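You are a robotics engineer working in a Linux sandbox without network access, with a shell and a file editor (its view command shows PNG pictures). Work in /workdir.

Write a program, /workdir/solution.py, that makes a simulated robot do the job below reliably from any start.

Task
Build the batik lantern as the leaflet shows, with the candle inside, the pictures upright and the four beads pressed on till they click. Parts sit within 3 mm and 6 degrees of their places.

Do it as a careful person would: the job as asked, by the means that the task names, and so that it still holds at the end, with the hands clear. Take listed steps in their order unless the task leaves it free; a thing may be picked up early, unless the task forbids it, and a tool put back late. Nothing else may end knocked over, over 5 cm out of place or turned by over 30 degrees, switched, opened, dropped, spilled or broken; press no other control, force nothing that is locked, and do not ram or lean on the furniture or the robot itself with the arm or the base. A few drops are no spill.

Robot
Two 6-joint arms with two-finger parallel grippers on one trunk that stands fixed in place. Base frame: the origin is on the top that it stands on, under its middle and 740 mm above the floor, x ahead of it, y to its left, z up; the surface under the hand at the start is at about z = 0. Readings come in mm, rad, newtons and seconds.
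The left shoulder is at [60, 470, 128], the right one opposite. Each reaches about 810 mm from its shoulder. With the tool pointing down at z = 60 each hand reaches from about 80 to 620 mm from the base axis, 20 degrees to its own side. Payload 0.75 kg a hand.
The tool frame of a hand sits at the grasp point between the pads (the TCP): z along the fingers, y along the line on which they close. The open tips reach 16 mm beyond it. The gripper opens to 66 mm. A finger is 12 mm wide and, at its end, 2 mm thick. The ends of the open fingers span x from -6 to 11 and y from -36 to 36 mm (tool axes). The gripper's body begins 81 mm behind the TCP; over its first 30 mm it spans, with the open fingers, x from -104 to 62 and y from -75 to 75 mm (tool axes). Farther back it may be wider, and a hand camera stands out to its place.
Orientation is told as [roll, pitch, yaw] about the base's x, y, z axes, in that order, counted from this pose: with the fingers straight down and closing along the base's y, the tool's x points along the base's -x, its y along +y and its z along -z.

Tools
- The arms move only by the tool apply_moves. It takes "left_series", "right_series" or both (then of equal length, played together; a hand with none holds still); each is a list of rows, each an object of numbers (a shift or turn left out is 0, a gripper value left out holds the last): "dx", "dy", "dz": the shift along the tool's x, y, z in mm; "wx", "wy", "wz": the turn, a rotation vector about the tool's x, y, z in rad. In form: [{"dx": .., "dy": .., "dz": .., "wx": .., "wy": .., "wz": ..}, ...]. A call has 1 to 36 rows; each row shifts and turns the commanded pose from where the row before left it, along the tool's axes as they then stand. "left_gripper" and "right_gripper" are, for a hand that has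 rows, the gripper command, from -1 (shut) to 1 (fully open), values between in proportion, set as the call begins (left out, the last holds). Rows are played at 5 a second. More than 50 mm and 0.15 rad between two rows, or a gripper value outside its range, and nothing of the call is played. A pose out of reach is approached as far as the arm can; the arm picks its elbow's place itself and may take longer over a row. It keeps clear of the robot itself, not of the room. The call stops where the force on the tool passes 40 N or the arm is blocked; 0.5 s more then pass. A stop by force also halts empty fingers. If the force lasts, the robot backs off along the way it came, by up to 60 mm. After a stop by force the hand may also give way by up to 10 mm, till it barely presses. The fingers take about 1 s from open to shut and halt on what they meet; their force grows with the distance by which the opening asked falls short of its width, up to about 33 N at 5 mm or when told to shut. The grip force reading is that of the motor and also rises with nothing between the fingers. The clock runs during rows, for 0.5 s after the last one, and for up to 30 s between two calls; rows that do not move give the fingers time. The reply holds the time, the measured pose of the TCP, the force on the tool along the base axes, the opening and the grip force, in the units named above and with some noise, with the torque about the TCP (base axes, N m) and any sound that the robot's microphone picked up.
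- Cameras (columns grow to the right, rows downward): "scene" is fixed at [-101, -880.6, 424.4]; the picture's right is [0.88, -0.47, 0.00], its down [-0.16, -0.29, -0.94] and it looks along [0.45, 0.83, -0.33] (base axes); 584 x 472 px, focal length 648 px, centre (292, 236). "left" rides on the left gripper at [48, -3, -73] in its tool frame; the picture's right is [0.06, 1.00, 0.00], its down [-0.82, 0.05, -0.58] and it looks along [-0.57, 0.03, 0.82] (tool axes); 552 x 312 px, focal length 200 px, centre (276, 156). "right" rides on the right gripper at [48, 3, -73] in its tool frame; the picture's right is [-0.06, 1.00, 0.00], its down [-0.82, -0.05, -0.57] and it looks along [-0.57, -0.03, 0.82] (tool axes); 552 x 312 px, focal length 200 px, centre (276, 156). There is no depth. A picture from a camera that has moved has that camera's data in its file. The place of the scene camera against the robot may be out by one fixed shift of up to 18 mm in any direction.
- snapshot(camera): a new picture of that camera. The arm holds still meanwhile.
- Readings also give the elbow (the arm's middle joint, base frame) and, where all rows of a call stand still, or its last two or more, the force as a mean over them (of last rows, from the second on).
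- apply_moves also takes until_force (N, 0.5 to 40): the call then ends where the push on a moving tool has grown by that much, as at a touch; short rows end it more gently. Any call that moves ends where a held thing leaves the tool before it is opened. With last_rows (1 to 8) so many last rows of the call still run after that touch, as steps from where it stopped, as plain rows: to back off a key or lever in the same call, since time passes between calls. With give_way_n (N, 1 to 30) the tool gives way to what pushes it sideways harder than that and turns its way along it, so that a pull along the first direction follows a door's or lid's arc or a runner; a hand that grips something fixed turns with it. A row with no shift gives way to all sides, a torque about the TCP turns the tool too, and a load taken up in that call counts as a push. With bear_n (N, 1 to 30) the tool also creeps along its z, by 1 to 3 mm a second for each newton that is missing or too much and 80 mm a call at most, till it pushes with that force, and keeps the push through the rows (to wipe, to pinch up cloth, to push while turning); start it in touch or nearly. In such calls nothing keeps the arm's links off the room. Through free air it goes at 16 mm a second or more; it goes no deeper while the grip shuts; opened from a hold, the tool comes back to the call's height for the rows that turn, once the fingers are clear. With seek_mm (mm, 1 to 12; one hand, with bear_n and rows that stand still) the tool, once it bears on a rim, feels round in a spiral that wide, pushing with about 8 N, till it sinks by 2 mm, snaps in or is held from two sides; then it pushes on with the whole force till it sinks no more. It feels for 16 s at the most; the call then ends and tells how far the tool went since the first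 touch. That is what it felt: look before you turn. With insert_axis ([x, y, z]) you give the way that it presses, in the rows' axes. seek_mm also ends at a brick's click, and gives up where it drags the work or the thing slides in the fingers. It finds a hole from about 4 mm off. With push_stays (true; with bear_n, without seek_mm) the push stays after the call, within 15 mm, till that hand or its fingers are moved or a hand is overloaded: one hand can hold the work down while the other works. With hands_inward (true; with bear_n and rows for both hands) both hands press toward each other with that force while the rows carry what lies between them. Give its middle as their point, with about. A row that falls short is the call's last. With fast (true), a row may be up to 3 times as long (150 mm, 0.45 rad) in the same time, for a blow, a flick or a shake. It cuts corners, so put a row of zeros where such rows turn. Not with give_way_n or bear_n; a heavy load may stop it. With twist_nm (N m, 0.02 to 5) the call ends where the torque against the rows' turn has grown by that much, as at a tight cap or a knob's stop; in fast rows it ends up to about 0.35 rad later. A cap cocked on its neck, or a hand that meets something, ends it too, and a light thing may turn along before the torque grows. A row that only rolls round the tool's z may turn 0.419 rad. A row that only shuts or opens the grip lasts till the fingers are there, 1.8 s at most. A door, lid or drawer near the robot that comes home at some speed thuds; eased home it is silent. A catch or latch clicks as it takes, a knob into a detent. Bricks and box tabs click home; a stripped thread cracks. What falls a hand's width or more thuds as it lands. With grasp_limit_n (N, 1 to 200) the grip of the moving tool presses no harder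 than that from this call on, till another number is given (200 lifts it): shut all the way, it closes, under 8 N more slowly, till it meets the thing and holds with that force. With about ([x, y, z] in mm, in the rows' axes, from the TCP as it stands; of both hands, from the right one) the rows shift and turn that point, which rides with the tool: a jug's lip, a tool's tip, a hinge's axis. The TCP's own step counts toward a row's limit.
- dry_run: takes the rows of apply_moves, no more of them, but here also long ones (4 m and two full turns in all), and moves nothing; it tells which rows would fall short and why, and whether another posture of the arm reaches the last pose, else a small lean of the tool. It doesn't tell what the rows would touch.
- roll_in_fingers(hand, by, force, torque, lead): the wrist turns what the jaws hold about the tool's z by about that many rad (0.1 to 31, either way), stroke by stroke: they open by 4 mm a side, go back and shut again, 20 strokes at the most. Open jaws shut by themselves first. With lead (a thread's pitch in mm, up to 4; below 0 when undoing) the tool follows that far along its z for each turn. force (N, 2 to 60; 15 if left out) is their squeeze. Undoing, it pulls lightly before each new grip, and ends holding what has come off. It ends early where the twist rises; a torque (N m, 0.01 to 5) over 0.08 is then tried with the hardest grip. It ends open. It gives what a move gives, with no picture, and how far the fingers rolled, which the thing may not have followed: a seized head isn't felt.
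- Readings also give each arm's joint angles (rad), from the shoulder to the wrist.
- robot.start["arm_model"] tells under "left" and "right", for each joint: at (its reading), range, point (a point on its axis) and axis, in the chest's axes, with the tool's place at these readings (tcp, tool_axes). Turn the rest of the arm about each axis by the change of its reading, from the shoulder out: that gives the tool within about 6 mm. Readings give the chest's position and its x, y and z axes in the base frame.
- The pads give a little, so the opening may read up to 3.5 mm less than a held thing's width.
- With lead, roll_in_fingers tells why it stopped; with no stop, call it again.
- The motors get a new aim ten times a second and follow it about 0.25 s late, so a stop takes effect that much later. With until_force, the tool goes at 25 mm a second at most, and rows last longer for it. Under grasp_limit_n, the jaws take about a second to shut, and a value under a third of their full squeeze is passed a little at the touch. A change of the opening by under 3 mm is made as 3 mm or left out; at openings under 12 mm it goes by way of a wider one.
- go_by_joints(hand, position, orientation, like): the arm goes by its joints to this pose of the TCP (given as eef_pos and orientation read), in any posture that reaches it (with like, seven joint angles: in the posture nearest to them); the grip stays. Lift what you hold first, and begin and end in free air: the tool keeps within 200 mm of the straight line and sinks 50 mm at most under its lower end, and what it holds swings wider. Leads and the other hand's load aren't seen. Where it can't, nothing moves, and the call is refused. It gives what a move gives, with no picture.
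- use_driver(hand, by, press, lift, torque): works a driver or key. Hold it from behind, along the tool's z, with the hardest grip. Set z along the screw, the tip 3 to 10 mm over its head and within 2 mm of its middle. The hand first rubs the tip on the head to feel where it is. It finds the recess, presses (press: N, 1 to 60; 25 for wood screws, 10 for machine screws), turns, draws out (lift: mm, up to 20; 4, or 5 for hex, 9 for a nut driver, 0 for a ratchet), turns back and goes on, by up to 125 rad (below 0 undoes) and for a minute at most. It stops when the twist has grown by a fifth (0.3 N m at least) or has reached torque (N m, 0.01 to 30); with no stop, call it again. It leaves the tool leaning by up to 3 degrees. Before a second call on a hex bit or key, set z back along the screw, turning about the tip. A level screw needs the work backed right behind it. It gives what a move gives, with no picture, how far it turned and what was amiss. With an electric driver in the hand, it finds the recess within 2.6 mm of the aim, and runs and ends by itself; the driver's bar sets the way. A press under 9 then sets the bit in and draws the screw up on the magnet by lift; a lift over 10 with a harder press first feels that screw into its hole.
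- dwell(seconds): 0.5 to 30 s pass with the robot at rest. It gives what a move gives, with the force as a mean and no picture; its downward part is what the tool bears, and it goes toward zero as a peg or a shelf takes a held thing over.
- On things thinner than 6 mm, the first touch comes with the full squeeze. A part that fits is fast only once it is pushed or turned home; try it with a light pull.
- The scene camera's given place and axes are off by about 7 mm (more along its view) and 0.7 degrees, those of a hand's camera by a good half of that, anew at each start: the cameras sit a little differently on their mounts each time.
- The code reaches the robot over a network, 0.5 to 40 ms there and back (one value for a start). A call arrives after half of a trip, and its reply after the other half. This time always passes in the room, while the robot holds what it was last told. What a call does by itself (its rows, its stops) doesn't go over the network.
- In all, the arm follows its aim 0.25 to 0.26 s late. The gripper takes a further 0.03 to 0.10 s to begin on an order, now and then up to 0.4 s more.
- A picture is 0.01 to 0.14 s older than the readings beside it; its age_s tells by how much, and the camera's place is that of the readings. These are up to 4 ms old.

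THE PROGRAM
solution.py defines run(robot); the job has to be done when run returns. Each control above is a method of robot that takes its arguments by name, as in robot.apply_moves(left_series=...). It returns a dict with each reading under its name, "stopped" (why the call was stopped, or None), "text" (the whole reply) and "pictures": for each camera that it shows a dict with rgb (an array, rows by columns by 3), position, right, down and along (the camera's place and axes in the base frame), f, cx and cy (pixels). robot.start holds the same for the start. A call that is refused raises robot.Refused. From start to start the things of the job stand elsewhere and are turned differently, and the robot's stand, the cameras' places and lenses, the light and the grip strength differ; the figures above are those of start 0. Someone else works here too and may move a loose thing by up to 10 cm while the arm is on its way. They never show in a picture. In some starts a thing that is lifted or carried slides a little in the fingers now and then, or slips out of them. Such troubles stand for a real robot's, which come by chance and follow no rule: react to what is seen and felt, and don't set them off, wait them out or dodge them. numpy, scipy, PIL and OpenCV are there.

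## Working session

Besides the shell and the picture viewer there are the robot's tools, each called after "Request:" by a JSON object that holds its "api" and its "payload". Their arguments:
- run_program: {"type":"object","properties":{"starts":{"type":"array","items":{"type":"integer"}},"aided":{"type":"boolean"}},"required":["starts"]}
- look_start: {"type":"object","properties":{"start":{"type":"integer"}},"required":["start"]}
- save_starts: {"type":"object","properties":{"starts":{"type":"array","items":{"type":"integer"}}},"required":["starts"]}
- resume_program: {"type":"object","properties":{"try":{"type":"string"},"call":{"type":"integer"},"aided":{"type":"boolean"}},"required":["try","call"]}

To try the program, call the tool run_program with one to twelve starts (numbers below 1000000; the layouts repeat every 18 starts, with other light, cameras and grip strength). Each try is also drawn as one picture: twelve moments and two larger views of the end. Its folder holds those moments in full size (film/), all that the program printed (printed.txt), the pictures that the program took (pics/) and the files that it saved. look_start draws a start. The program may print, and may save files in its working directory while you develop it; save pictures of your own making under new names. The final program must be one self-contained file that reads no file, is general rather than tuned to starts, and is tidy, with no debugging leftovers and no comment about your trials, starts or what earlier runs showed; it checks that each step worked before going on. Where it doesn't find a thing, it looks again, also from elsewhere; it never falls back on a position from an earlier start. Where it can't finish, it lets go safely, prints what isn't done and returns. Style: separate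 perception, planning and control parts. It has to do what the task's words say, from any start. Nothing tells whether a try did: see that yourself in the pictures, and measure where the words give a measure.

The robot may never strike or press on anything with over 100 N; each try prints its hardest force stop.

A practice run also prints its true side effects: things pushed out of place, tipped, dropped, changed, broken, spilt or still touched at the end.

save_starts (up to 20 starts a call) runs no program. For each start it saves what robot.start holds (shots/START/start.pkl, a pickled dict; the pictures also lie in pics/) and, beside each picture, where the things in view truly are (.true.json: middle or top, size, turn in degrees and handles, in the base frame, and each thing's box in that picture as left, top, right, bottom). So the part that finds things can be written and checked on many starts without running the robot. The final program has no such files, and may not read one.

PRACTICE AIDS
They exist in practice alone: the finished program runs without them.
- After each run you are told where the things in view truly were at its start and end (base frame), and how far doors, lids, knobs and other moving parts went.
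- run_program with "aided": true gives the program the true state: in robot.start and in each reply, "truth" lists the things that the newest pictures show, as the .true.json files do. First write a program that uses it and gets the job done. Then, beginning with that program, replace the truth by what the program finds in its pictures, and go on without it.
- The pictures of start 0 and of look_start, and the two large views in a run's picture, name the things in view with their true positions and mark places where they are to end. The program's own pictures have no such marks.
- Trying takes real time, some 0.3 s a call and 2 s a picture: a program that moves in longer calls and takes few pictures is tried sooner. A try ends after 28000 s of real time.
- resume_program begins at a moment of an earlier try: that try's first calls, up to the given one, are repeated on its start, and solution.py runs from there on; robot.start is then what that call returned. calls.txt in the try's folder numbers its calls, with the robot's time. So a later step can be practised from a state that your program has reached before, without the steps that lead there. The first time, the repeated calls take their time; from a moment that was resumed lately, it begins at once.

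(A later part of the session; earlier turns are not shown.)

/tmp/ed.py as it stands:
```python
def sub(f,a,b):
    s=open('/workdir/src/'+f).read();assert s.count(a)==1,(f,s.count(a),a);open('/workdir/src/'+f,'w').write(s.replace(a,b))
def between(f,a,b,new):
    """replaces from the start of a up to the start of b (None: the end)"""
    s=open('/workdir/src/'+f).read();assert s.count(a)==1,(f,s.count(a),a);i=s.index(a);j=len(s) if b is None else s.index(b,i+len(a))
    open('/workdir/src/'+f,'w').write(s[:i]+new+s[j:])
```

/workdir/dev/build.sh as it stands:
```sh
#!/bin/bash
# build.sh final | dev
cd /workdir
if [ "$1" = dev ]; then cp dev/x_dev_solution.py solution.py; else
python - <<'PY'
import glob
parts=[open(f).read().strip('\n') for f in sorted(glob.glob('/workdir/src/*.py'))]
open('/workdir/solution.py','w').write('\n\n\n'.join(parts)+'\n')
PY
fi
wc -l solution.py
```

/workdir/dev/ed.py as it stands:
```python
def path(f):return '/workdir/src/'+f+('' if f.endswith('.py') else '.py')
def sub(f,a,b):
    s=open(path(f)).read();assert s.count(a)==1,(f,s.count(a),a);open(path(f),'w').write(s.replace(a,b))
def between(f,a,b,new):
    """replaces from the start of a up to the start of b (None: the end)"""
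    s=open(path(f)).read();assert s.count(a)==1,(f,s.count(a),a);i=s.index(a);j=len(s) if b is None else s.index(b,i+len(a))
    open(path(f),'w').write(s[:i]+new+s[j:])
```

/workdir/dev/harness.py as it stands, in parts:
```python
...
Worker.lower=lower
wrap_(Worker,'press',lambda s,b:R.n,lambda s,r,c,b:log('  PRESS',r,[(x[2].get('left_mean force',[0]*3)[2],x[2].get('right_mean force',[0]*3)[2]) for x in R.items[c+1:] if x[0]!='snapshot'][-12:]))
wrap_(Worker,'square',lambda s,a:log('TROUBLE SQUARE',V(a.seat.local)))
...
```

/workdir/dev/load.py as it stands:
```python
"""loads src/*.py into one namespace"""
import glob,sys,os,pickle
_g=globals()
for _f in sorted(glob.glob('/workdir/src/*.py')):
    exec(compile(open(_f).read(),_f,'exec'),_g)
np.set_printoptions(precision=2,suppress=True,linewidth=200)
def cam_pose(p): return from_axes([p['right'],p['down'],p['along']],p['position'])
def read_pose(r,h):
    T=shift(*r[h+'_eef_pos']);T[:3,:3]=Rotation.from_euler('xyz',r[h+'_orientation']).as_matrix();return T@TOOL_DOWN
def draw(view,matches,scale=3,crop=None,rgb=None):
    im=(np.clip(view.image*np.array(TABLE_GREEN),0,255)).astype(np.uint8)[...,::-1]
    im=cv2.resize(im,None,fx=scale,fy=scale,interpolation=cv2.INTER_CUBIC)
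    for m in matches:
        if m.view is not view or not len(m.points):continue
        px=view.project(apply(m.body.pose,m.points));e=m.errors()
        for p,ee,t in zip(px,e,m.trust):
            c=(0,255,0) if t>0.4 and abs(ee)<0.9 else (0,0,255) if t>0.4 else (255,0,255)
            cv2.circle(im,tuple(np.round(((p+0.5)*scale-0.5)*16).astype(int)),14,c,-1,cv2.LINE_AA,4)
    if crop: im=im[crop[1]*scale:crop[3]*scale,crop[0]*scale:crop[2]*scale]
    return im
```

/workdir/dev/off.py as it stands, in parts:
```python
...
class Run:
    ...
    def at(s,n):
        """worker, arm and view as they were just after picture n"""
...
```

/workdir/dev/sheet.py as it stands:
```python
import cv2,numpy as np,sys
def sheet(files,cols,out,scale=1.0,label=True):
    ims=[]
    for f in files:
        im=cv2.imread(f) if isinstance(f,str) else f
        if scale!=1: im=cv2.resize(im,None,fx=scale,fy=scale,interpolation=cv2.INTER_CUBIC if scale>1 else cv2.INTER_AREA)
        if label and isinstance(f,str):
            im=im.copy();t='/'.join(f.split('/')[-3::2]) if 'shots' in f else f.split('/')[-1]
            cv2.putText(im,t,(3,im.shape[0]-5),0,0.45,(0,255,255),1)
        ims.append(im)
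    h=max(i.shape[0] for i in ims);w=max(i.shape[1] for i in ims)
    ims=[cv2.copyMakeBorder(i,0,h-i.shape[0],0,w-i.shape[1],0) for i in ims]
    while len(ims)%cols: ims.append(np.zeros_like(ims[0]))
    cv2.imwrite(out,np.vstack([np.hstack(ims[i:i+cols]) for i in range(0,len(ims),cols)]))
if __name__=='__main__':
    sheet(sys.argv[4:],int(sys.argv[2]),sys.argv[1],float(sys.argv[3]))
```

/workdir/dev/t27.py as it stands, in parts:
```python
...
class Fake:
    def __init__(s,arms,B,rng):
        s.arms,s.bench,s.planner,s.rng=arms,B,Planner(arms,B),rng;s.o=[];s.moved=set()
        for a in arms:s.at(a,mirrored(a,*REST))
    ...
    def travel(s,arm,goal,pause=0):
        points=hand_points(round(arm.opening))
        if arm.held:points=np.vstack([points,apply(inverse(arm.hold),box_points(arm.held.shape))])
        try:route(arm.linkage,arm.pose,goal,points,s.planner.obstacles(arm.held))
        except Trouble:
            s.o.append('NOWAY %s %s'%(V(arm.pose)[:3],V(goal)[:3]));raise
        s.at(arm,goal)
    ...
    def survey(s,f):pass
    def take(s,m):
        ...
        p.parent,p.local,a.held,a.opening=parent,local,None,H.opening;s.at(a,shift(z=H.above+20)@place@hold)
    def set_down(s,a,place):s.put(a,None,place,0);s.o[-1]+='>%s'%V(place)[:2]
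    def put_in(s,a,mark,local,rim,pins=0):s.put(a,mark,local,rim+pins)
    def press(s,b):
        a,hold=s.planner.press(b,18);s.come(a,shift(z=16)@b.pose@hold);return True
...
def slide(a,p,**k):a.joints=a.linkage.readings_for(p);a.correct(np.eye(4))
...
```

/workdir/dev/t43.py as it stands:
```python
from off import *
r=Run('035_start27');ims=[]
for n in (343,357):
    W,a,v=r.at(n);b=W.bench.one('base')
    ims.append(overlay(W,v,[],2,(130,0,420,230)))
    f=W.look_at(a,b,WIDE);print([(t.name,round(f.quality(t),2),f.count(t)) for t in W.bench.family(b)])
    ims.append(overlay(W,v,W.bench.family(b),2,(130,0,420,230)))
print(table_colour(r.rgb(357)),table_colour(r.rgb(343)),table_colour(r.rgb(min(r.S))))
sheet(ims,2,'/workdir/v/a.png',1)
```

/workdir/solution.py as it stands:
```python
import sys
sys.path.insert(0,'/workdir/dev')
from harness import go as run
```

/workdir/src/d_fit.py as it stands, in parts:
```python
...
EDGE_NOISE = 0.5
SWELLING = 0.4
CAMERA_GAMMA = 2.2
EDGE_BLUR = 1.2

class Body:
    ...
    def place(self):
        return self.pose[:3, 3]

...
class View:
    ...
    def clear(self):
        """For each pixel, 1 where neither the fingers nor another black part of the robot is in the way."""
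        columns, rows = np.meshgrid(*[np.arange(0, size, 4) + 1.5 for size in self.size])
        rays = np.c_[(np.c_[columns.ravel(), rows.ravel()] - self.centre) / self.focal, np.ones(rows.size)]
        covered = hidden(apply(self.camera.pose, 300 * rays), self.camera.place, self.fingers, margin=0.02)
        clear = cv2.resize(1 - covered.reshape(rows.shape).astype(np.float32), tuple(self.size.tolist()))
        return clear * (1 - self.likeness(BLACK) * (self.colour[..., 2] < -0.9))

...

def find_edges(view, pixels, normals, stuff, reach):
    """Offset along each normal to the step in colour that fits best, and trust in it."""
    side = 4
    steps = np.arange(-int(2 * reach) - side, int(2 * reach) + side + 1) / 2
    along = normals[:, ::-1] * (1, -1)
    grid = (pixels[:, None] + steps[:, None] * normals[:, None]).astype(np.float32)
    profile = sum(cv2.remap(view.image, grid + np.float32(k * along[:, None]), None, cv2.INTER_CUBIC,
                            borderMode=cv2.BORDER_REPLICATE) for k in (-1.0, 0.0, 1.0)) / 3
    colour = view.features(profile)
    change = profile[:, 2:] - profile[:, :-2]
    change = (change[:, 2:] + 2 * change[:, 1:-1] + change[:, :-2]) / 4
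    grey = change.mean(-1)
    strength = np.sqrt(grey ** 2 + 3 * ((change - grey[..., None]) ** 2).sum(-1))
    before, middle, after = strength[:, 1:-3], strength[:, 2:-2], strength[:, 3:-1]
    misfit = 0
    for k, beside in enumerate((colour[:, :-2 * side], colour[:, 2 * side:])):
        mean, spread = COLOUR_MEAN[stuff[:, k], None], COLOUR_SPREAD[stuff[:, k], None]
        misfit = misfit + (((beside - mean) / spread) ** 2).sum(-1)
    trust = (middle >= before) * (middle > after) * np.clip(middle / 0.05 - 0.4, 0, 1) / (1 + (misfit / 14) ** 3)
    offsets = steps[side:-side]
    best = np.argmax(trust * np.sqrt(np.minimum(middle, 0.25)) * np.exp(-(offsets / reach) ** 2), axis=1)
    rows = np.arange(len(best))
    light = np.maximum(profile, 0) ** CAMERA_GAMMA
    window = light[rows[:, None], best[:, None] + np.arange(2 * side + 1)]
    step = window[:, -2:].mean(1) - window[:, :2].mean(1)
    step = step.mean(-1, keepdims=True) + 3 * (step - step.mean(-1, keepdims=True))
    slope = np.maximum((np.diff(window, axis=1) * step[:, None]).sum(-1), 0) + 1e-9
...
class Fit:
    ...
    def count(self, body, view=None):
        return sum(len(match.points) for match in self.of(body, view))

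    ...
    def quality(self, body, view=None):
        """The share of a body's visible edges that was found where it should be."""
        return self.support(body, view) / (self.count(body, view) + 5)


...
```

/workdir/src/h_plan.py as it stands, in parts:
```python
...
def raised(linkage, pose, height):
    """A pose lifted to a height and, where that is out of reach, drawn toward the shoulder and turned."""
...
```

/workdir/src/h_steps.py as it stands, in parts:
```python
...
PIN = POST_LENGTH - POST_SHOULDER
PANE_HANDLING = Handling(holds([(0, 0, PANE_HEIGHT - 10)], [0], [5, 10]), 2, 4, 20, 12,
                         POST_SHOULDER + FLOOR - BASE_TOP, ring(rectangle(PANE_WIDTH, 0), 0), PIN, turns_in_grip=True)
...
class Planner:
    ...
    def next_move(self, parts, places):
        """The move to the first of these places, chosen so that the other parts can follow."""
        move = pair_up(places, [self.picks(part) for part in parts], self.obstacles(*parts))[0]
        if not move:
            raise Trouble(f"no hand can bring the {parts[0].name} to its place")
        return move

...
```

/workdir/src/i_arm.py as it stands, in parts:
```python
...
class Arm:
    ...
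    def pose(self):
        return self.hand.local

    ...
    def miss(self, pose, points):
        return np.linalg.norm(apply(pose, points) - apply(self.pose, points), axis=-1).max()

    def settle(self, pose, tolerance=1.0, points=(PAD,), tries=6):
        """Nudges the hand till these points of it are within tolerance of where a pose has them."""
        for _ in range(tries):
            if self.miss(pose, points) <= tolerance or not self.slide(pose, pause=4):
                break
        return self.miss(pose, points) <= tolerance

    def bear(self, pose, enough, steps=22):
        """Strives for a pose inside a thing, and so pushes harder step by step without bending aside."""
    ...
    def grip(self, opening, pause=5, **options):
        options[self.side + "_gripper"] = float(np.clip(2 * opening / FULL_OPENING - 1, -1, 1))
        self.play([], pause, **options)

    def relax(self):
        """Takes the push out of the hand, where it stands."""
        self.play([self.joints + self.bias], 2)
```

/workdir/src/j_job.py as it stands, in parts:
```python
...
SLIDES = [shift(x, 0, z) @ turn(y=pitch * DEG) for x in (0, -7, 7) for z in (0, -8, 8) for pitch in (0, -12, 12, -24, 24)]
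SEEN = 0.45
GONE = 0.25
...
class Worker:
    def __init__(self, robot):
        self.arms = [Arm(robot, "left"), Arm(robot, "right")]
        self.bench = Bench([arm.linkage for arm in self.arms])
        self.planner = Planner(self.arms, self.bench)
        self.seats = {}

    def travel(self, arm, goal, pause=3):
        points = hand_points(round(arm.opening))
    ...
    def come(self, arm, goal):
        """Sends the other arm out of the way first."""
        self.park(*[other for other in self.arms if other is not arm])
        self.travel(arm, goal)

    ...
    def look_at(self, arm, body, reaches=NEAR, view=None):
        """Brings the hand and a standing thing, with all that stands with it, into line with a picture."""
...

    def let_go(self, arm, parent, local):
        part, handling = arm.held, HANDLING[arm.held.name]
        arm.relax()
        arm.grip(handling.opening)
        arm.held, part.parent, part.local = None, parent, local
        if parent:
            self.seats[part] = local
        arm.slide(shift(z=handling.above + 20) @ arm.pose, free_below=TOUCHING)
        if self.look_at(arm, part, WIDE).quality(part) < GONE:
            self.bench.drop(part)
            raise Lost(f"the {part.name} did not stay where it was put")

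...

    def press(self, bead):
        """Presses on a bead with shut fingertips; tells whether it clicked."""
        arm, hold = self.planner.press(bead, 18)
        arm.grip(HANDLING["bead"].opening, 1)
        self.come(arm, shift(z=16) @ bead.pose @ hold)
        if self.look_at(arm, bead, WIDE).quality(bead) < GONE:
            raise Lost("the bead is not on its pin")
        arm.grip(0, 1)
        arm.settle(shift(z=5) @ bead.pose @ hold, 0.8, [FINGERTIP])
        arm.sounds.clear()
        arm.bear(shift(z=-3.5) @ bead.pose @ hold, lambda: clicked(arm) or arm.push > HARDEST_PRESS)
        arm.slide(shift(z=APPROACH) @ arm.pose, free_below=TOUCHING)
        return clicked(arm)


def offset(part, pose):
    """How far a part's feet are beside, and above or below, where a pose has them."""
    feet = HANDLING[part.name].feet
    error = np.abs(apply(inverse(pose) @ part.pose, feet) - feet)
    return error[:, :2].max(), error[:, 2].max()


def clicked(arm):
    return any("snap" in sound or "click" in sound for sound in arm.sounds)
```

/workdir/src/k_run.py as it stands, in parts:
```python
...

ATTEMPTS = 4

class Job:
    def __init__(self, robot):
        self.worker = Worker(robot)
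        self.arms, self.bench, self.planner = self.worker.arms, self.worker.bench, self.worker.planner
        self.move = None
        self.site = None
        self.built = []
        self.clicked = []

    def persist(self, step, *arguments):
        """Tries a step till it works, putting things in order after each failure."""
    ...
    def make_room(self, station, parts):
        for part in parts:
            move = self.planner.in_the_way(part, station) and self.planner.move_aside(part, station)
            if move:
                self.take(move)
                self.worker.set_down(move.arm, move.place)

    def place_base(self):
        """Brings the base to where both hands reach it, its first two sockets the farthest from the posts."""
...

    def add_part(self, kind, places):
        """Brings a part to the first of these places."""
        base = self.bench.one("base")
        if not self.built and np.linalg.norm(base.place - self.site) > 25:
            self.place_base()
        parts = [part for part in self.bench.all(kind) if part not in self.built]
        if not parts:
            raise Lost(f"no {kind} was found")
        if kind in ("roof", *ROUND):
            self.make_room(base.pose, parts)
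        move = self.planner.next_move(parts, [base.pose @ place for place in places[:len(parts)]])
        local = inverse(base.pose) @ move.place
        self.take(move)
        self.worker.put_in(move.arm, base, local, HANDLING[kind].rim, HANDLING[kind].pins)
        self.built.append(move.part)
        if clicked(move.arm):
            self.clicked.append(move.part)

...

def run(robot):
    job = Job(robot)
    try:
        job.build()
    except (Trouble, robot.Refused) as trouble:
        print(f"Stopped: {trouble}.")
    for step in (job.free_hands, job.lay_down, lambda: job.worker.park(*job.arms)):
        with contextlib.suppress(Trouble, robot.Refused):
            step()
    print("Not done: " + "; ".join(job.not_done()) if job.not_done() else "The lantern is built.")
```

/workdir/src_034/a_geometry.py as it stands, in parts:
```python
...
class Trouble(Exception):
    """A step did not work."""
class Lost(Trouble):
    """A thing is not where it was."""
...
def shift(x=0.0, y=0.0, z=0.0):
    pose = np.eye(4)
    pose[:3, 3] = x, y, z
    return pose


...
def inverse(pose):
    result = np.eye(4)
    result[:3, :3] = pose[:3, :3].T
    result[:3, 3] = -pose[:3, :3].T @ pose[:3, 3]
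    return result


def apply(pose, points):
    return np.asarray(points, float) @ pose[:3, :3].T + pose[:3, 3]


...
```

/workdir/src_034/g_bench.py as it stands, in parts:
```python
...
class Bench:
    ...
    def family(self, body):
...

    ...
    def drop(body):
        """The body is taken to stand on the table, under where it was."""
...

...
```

View /workdir/v/a.png

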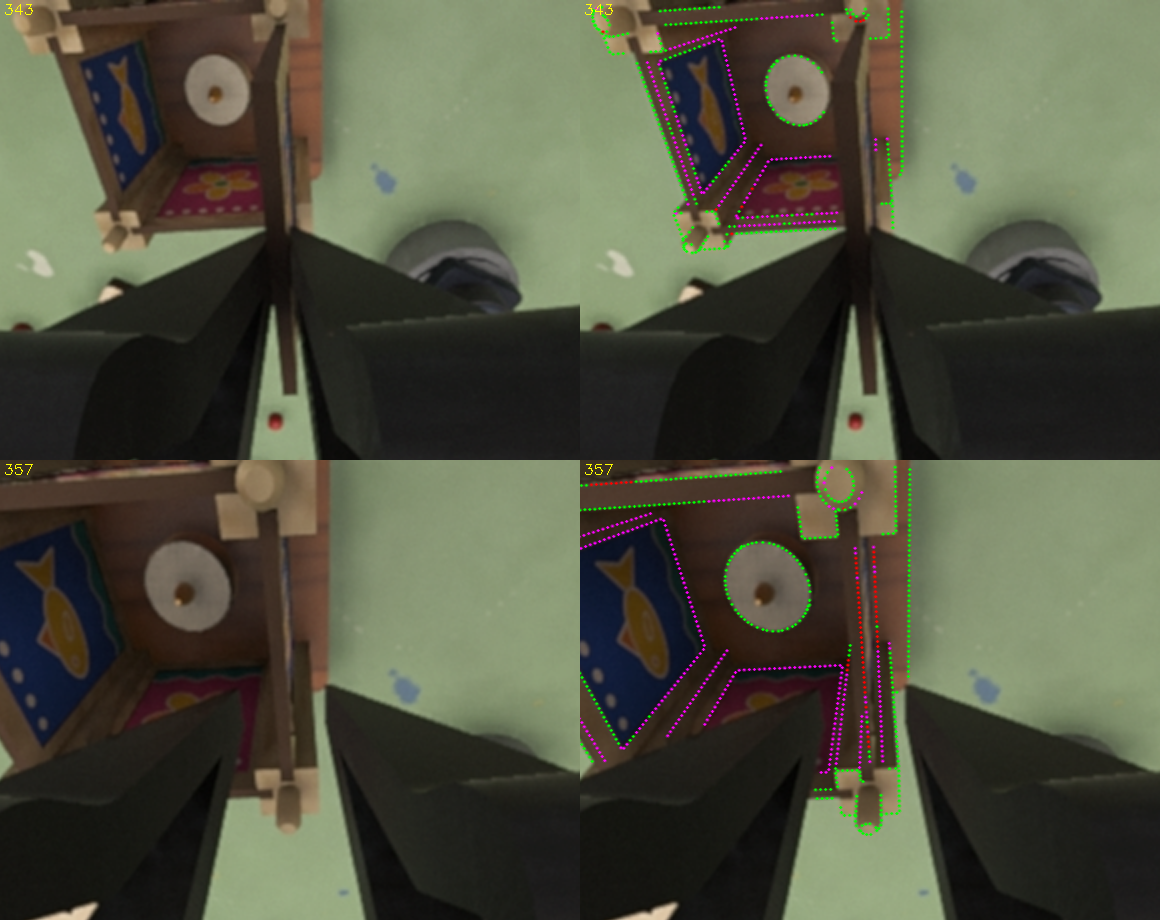

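```bash
cd /workdir/dev && export OMP_NUM_THREADS=1 OPENBLAS_NUM_THREADS=1 && python - <<'E'
from ed import *
sub('d_fit','''    misfit = 0
    for k, beside in enumerate((colour[:, :-2 * side], colour[:, 2 * side:])):
        mean, spread = COLOUR_MEAN[stuff[:, k], None], COLOUR_SPREAD[stuff[:, k], None]
        misfit = misfit + (((beside - mean) / spread) ** 2).sum(-1)
''','''    misfit = colour_misfit(np.stack([colour[:, :-2 * side], colour[:, 2 * side:]]), stuff.T[..., None])
''')
sub('d_fit','''def find_edges(view''','''def colour_misfit(colours, stuff):
    """How unlike their materials the two sides of edges look; a shadow may lie over both."""
    errors, scale = colours - COLOUR_MEAN[stuff], COLOUR_SPREAD[stuff] ** -2
    darkness = np.minimum((errors * scale)[..., 2].sum(0), 0)
    return (errors ** 2 * scale).sum((0, -1)) - darkness ** 2 / (scale[..., 2].sum(0) + SHADOW ** -2)


def find_edges(view''')
sub('d_fit','SWELLING = 0.4\n','SWELLING = 0.4\nSHADOW = 0.6\n')
E
cat > t44.py <<'E'
from off import *
import load,re
# looks at the lantern: quality and agreement with the truth
def items(name,every):
    r=Run(name);out=[]
    for l in open(f'/workdir/runs/{name}/trace.txt'):
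        w=l.split()
        if len(w)>2 and w[1]=='look':out.append(int(w[0]))
    return r,out[::every]
for name in sys.argv[1:]:
    r,ns=items(name,4);res={}
    for n in ns:
        for sh in(1e-3,.6):
            load.SHADOW=sh;W,a,v=r.at(n)
            if n not in r.S:continue
            roots=[b for b in W.bench.things if b.parent is None];b=min(roots,key=lambda b:np.linalg.norm(b.place[:2]-a.pose[:2,3]))
            try:f=W.look_at(a,b,WIDE)
            except Trouble:continue
            res.setdefault(n,{})[sh]=(b.name,f.quality(b),apply(inverse(a.pose)@b.pose,(0,0,100 if b.name=='base' else 10)),min([f.quality(m) for m in W.bench.family(b) if f.count(m)>40],default=1))
    res=[x for x in res.values() if len(x)==2];q=np.array([[x[k][1] for k in x] for x in res]);m=np.array([[x[k][3] for k in x] for x in res]);d=np.array([np.linalg.norm(x[.6][2]-x[1e-3][2]) for x in res])
    print(name,len(res),'q min',q.min(0),'mean',q.mean(0),'member p10',np.percentile(m,10,axis=0),'diff',np.percentile(d,[50,90,100]),flush=True)
E
(python t44.py 035_start27 035_start25 035_start19 > /tmp/a.txt 2>&1 & python t44.py 035_start34 035_start26 035_start31 > /tmp/b.txt 2>&1; wait; cat /tmp/a.txt /tmp/b.txt); python t43.py
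```

```text
035_start27 26 q min [0.52 0.55] mean [0.83 0.83] member p10 [0.3  0.31] diff [0.02 0.13 0.46]
035_start25 26 q min [0.68 0.7 ] mean [0.87 0.87] member p10 [0.56 0.57] diff [0.01 0.06 0.11]
035_start19 23 q min [0.68 0.68] mean [0.86 0.87] member p10 [0.61 0.62] diff [0.01 0.12 0.21]
035_start34 22 q min [0.68 0.71] mean [0.88 0.89] member p10 [0.67 0.69] diff [0.   0.03 0.15]
035_start26 25 q min [0.59 0.63] mean [0.88 0.89] member p10 [0.66 0.66] diff [0.01 0.07 0.28]
035_start31 20 q min [0.73 0.73] mean [0.89 0.89] member p10 [0.71 0.71] diff [0.01 0.07 0.16]
[('base', 0.64, 502), ('post', 0.75, 28), ('post', 0.62, 57), ('post', 0.62, 59), ('post', 0.69, 23), ('flower pane', 0.69, 46), ('fish pane', 0.46, 129), ('flower pane', 0.37, 91), ('candle', 0.87, 34)]
[('base', 0.63, 930), ('post', 0.8, 75), ('post', 0.78, 120), ('post', 0.0, 22), ('post', 0.69, 120), ('flower pane', 0.72, 119), ('fish pane', 0.58, 216), ('fish pane', 0.02, 90), ('flower pane', 0.29, 66), ('candle', 0.92, 58)]
[145. 166. 125.] [140. 160. 120.] [137. 149. 109.]
```

```bash
cd /workdir && python - <<'E'
import glob,re,numpy as np
for f in sorted(glob.glob('runs/0[23][0-9]_start*/trace.txt')):
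    if int(f.split('/')[-2][:3])<27:continue
    o=[]
    for l in open(f):
        if 'PRESS' in l:
            T=np.array(eval(l[l.index('['):]));o.append('%s%.0f'%('' if 'True' in l else 'F',T.max()))
    if o:print(f.split('/')[1][:3]+f.split('/')[1][9:],*o,end=' | ')
E
```

```text
0270 19 17 | 0272 21 13 22 17 | 0274 21 21 12 | 0275 22 22 12 21 | 0278 22 19 | 02810 18 23 F39 F36 32 11 | 02811 15 16 F34 F35 27 13 | 02812 20 22 | 02813 24 23 24 21 | 02814 22 20 | 02815 16 17 32 14 | 02816 18 17 32 20 | 0283 16 16 21 21 | 0286 19 18 17 22 | 0287 22 12 28 | 0288 23 22 18 | 0289 11 22 17 18 | 0340 16 19 | 03410 19 22 16 | 03411 16 12 21 15 | 03414 16 23 20 13 | 0343 16 17 F36 21 23 | 03432 15 14 17 18 | 03435 11 16 17 | 03519 21 12 12 | 03520 17 16 20 18 | 03522 18 16 18 | 03523 13 18 20 | 03524 18 21 20 | 03525 18 17 | 03526 17 21 16 19 | 03527 16 16 16 | 03530 20 15 9 15 | 03531 14 13 | 03533 14 9 15 18 | 03534 22 14 17 22 | 
```

```bash
cd /workdir/dev && python - <<'E'
from ed import *
sub('h_steps','PANE_HEIGHT - 10)]','PANE_HEIGHT - 12)]')
sub('h_steps','[5, 10]), 2, 4, 20, 12,','[5, 10]), 2, 4, 20, 14,')
sub('j_job','SEEN = 0.45','SEEN = 0.42')
sub('j_job','''        self.seats = {}
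''','''        self.seats = {}
        self.clicked = set()
''')
between('j_job','    def let_go(self, arm, parent, local):','    def set_down','''    def confirm(self, arm, part):
        """Checks that a part is where it was put, and looks from higher up and aside before it says no."""
        local, above = part.local, shift(z=40) @ arm.pose
        for aside in (None, 0, 50, -50):
            if aside is not None:
                self.travel(arm, raised(arm.linkage, above @ shift(y=aside), above[2, 3]))
            if self.look_at(arm, part, WIDE).quality(part) > GONE:
                return
            part.local = local
        self.bench.drop(part)
        raise Lost(f"the {part.name} did not stay where it was put")

    def let_go(self, arm, parent, local):
        part, handling = arm.held, HANDLING[arm.held.name]
        arm.relax()
        arm.grip(handling.opening)
        arm.held, part.parent, part.local = None, parent, local
        if parent:
            self.seats[part] = local
        if clicked(arm):
            self.clicked.add(part)
        arm.slide(shift(z=handling.above + 20) @ arm.pose, free_below=TOUCHING)
        self.confirm(arm, part)

''')
between('j_job','    def press(self, bead):','def offset(part','''    def press(self, bead):
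        """Presses on a bead with shut fingertips till it clicks."""
        arm, hold = self.planner.press(bead, 18)
        arm.grip(HANDLING["bead"].opening, 1)
        self.come(arm, shift(z=16) @ bead.pose @ hold)
        self.confirm(arm, bead)
        if arm.miss(bead.pose @ hold, [FINGERTIP]) > APPROACH:
            self.travel(arm, shift(z=16) @ bead.pose @ hold)
        arm.grip(0, 1)
        arm.settle(shift(z=5) @ bead.pose @ hold, 0.8, [FINGERTIP])
        arm.sounds.clear()
        arm.bear(shift(z=-3.5) @ bead.pose @ hold, lambda: clicked(arm) or arm.push > HARDEST_PRESS)
        arm.slide(shift(z=APPROACH) @ arm.pose, free_below=TOUCHING)
        if not clicked(arm):
            raise Trouble("the bead did not click")
        self.clicked.add(bead)


''')
sub('k_run','ATTEMPTS = 4','ATTEMPTS = 6')
sub('k_run','''        self.built = []
        self.clicked = []
''','''
    def built(self, *kinds):
        return [part for part in self.bench.all(*kinds) if part.parent and part.parent.name == "base"]

    def open_places(self, kind):
        return [place for place in STEPS[kind] if all(gap(part.local, place)[0] > 10 for part in self.built(kind))]

    def loose_beads(self):
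        return [bead for bead in self.built("bead") if bead not in self.worker.clicked]
''')
between('k_run','    def add_part(self, kind, places):','def run(robot):','''    def add_part(self, kind):
        """Brings a part of this kind to the first place that is open."""
        base, places = self.bench.one("base"), self.open_places(kind)
        if not self.built(*STEPS) and np.linalg.norm(base.place - self.site) > 25:
            self.place_base()
        parts = [part for part in self.bench.all(kind) if part.parent is not base]
        if not parts:
            raise Lost(f"no {kind} was found")
        if kind in ("roof", *ROUND):
            self.make_room(base.pose, parts)
        move = self.planner.next_move(parts, [base.pose @ place for place in places[:len(parts)]])
        local = inverse(base.pose) @ move.place
        self.take(move)
        self.worker.put_in(move.arm, base, local, HANDLING[kind].rim, HANDLING[kind].pins)

    def fasten(self, kind, count):
        """Sees to it that so many parts of a kind are in place, and that the beads have clicked."""
        while len(self.built(kind)) < count:
            self.add_part(kind)
        for bead in self.loose_beads():
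            self.worker.press(bead)

    def build(self):
        for arm in self.arms:
            arm.slide(raised(arm.linkage, arm.pose, 280))
        self.worker.survey(self.bench.survey)
        self.persist(self.place_base)
        for kind, places in STEPS.items():
            for count in range(len(places)):
                self.persist(self.fasten, kind, count + 1)

    def not_done(self):
        lines = [f"{len(self.open_places(kind))} x {kind} not in place" for kind in STEPS if self.open_places(kind)]
        return lines + ["a bead did not click"] * len(self.loose_beads())


''')
E
sed -i "s/    def press(s,b):/    def press(s,b):\n        s.clicked.add(b)/; s/s.o=\[\];s.moved=set()/s.o=[];s.moved=set();s.clicked=set()/" t27.py
sed -i "s/lambda s,r,c,b:log('  PRESS',r,/lambda s,r,c,b:log('  PRESS',True,/" harness.py
export OMP_NUM_THREADS=1 OPENBLAS_NUM_THREADS=1; (python t27.py 1 0 3 > /tmp/a.txt 2>&1 & python t27.py 1 11 14 > /tmp/b.txt 2>&1; wait; cat /tmp/a.txt /tmp/b.txt | cut -c1-400); ./build.sh final; cd ..; python -m pyflakes solution.py; awk 'length>120' solution.py | wc -l
```

```text
0 88s [185. -22. -60.] 22 beL 1.7 t24 | beL 2.9 t0
3 40s [175. -48. -45.] 21 fiR 2.6 t10
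11 99s [175. -35.  30.] 21 
14 37s [185. -22. -60.] 21 caR 2.1 t24
2048 solution.py
6
python3.13: No module named pyflakes
```

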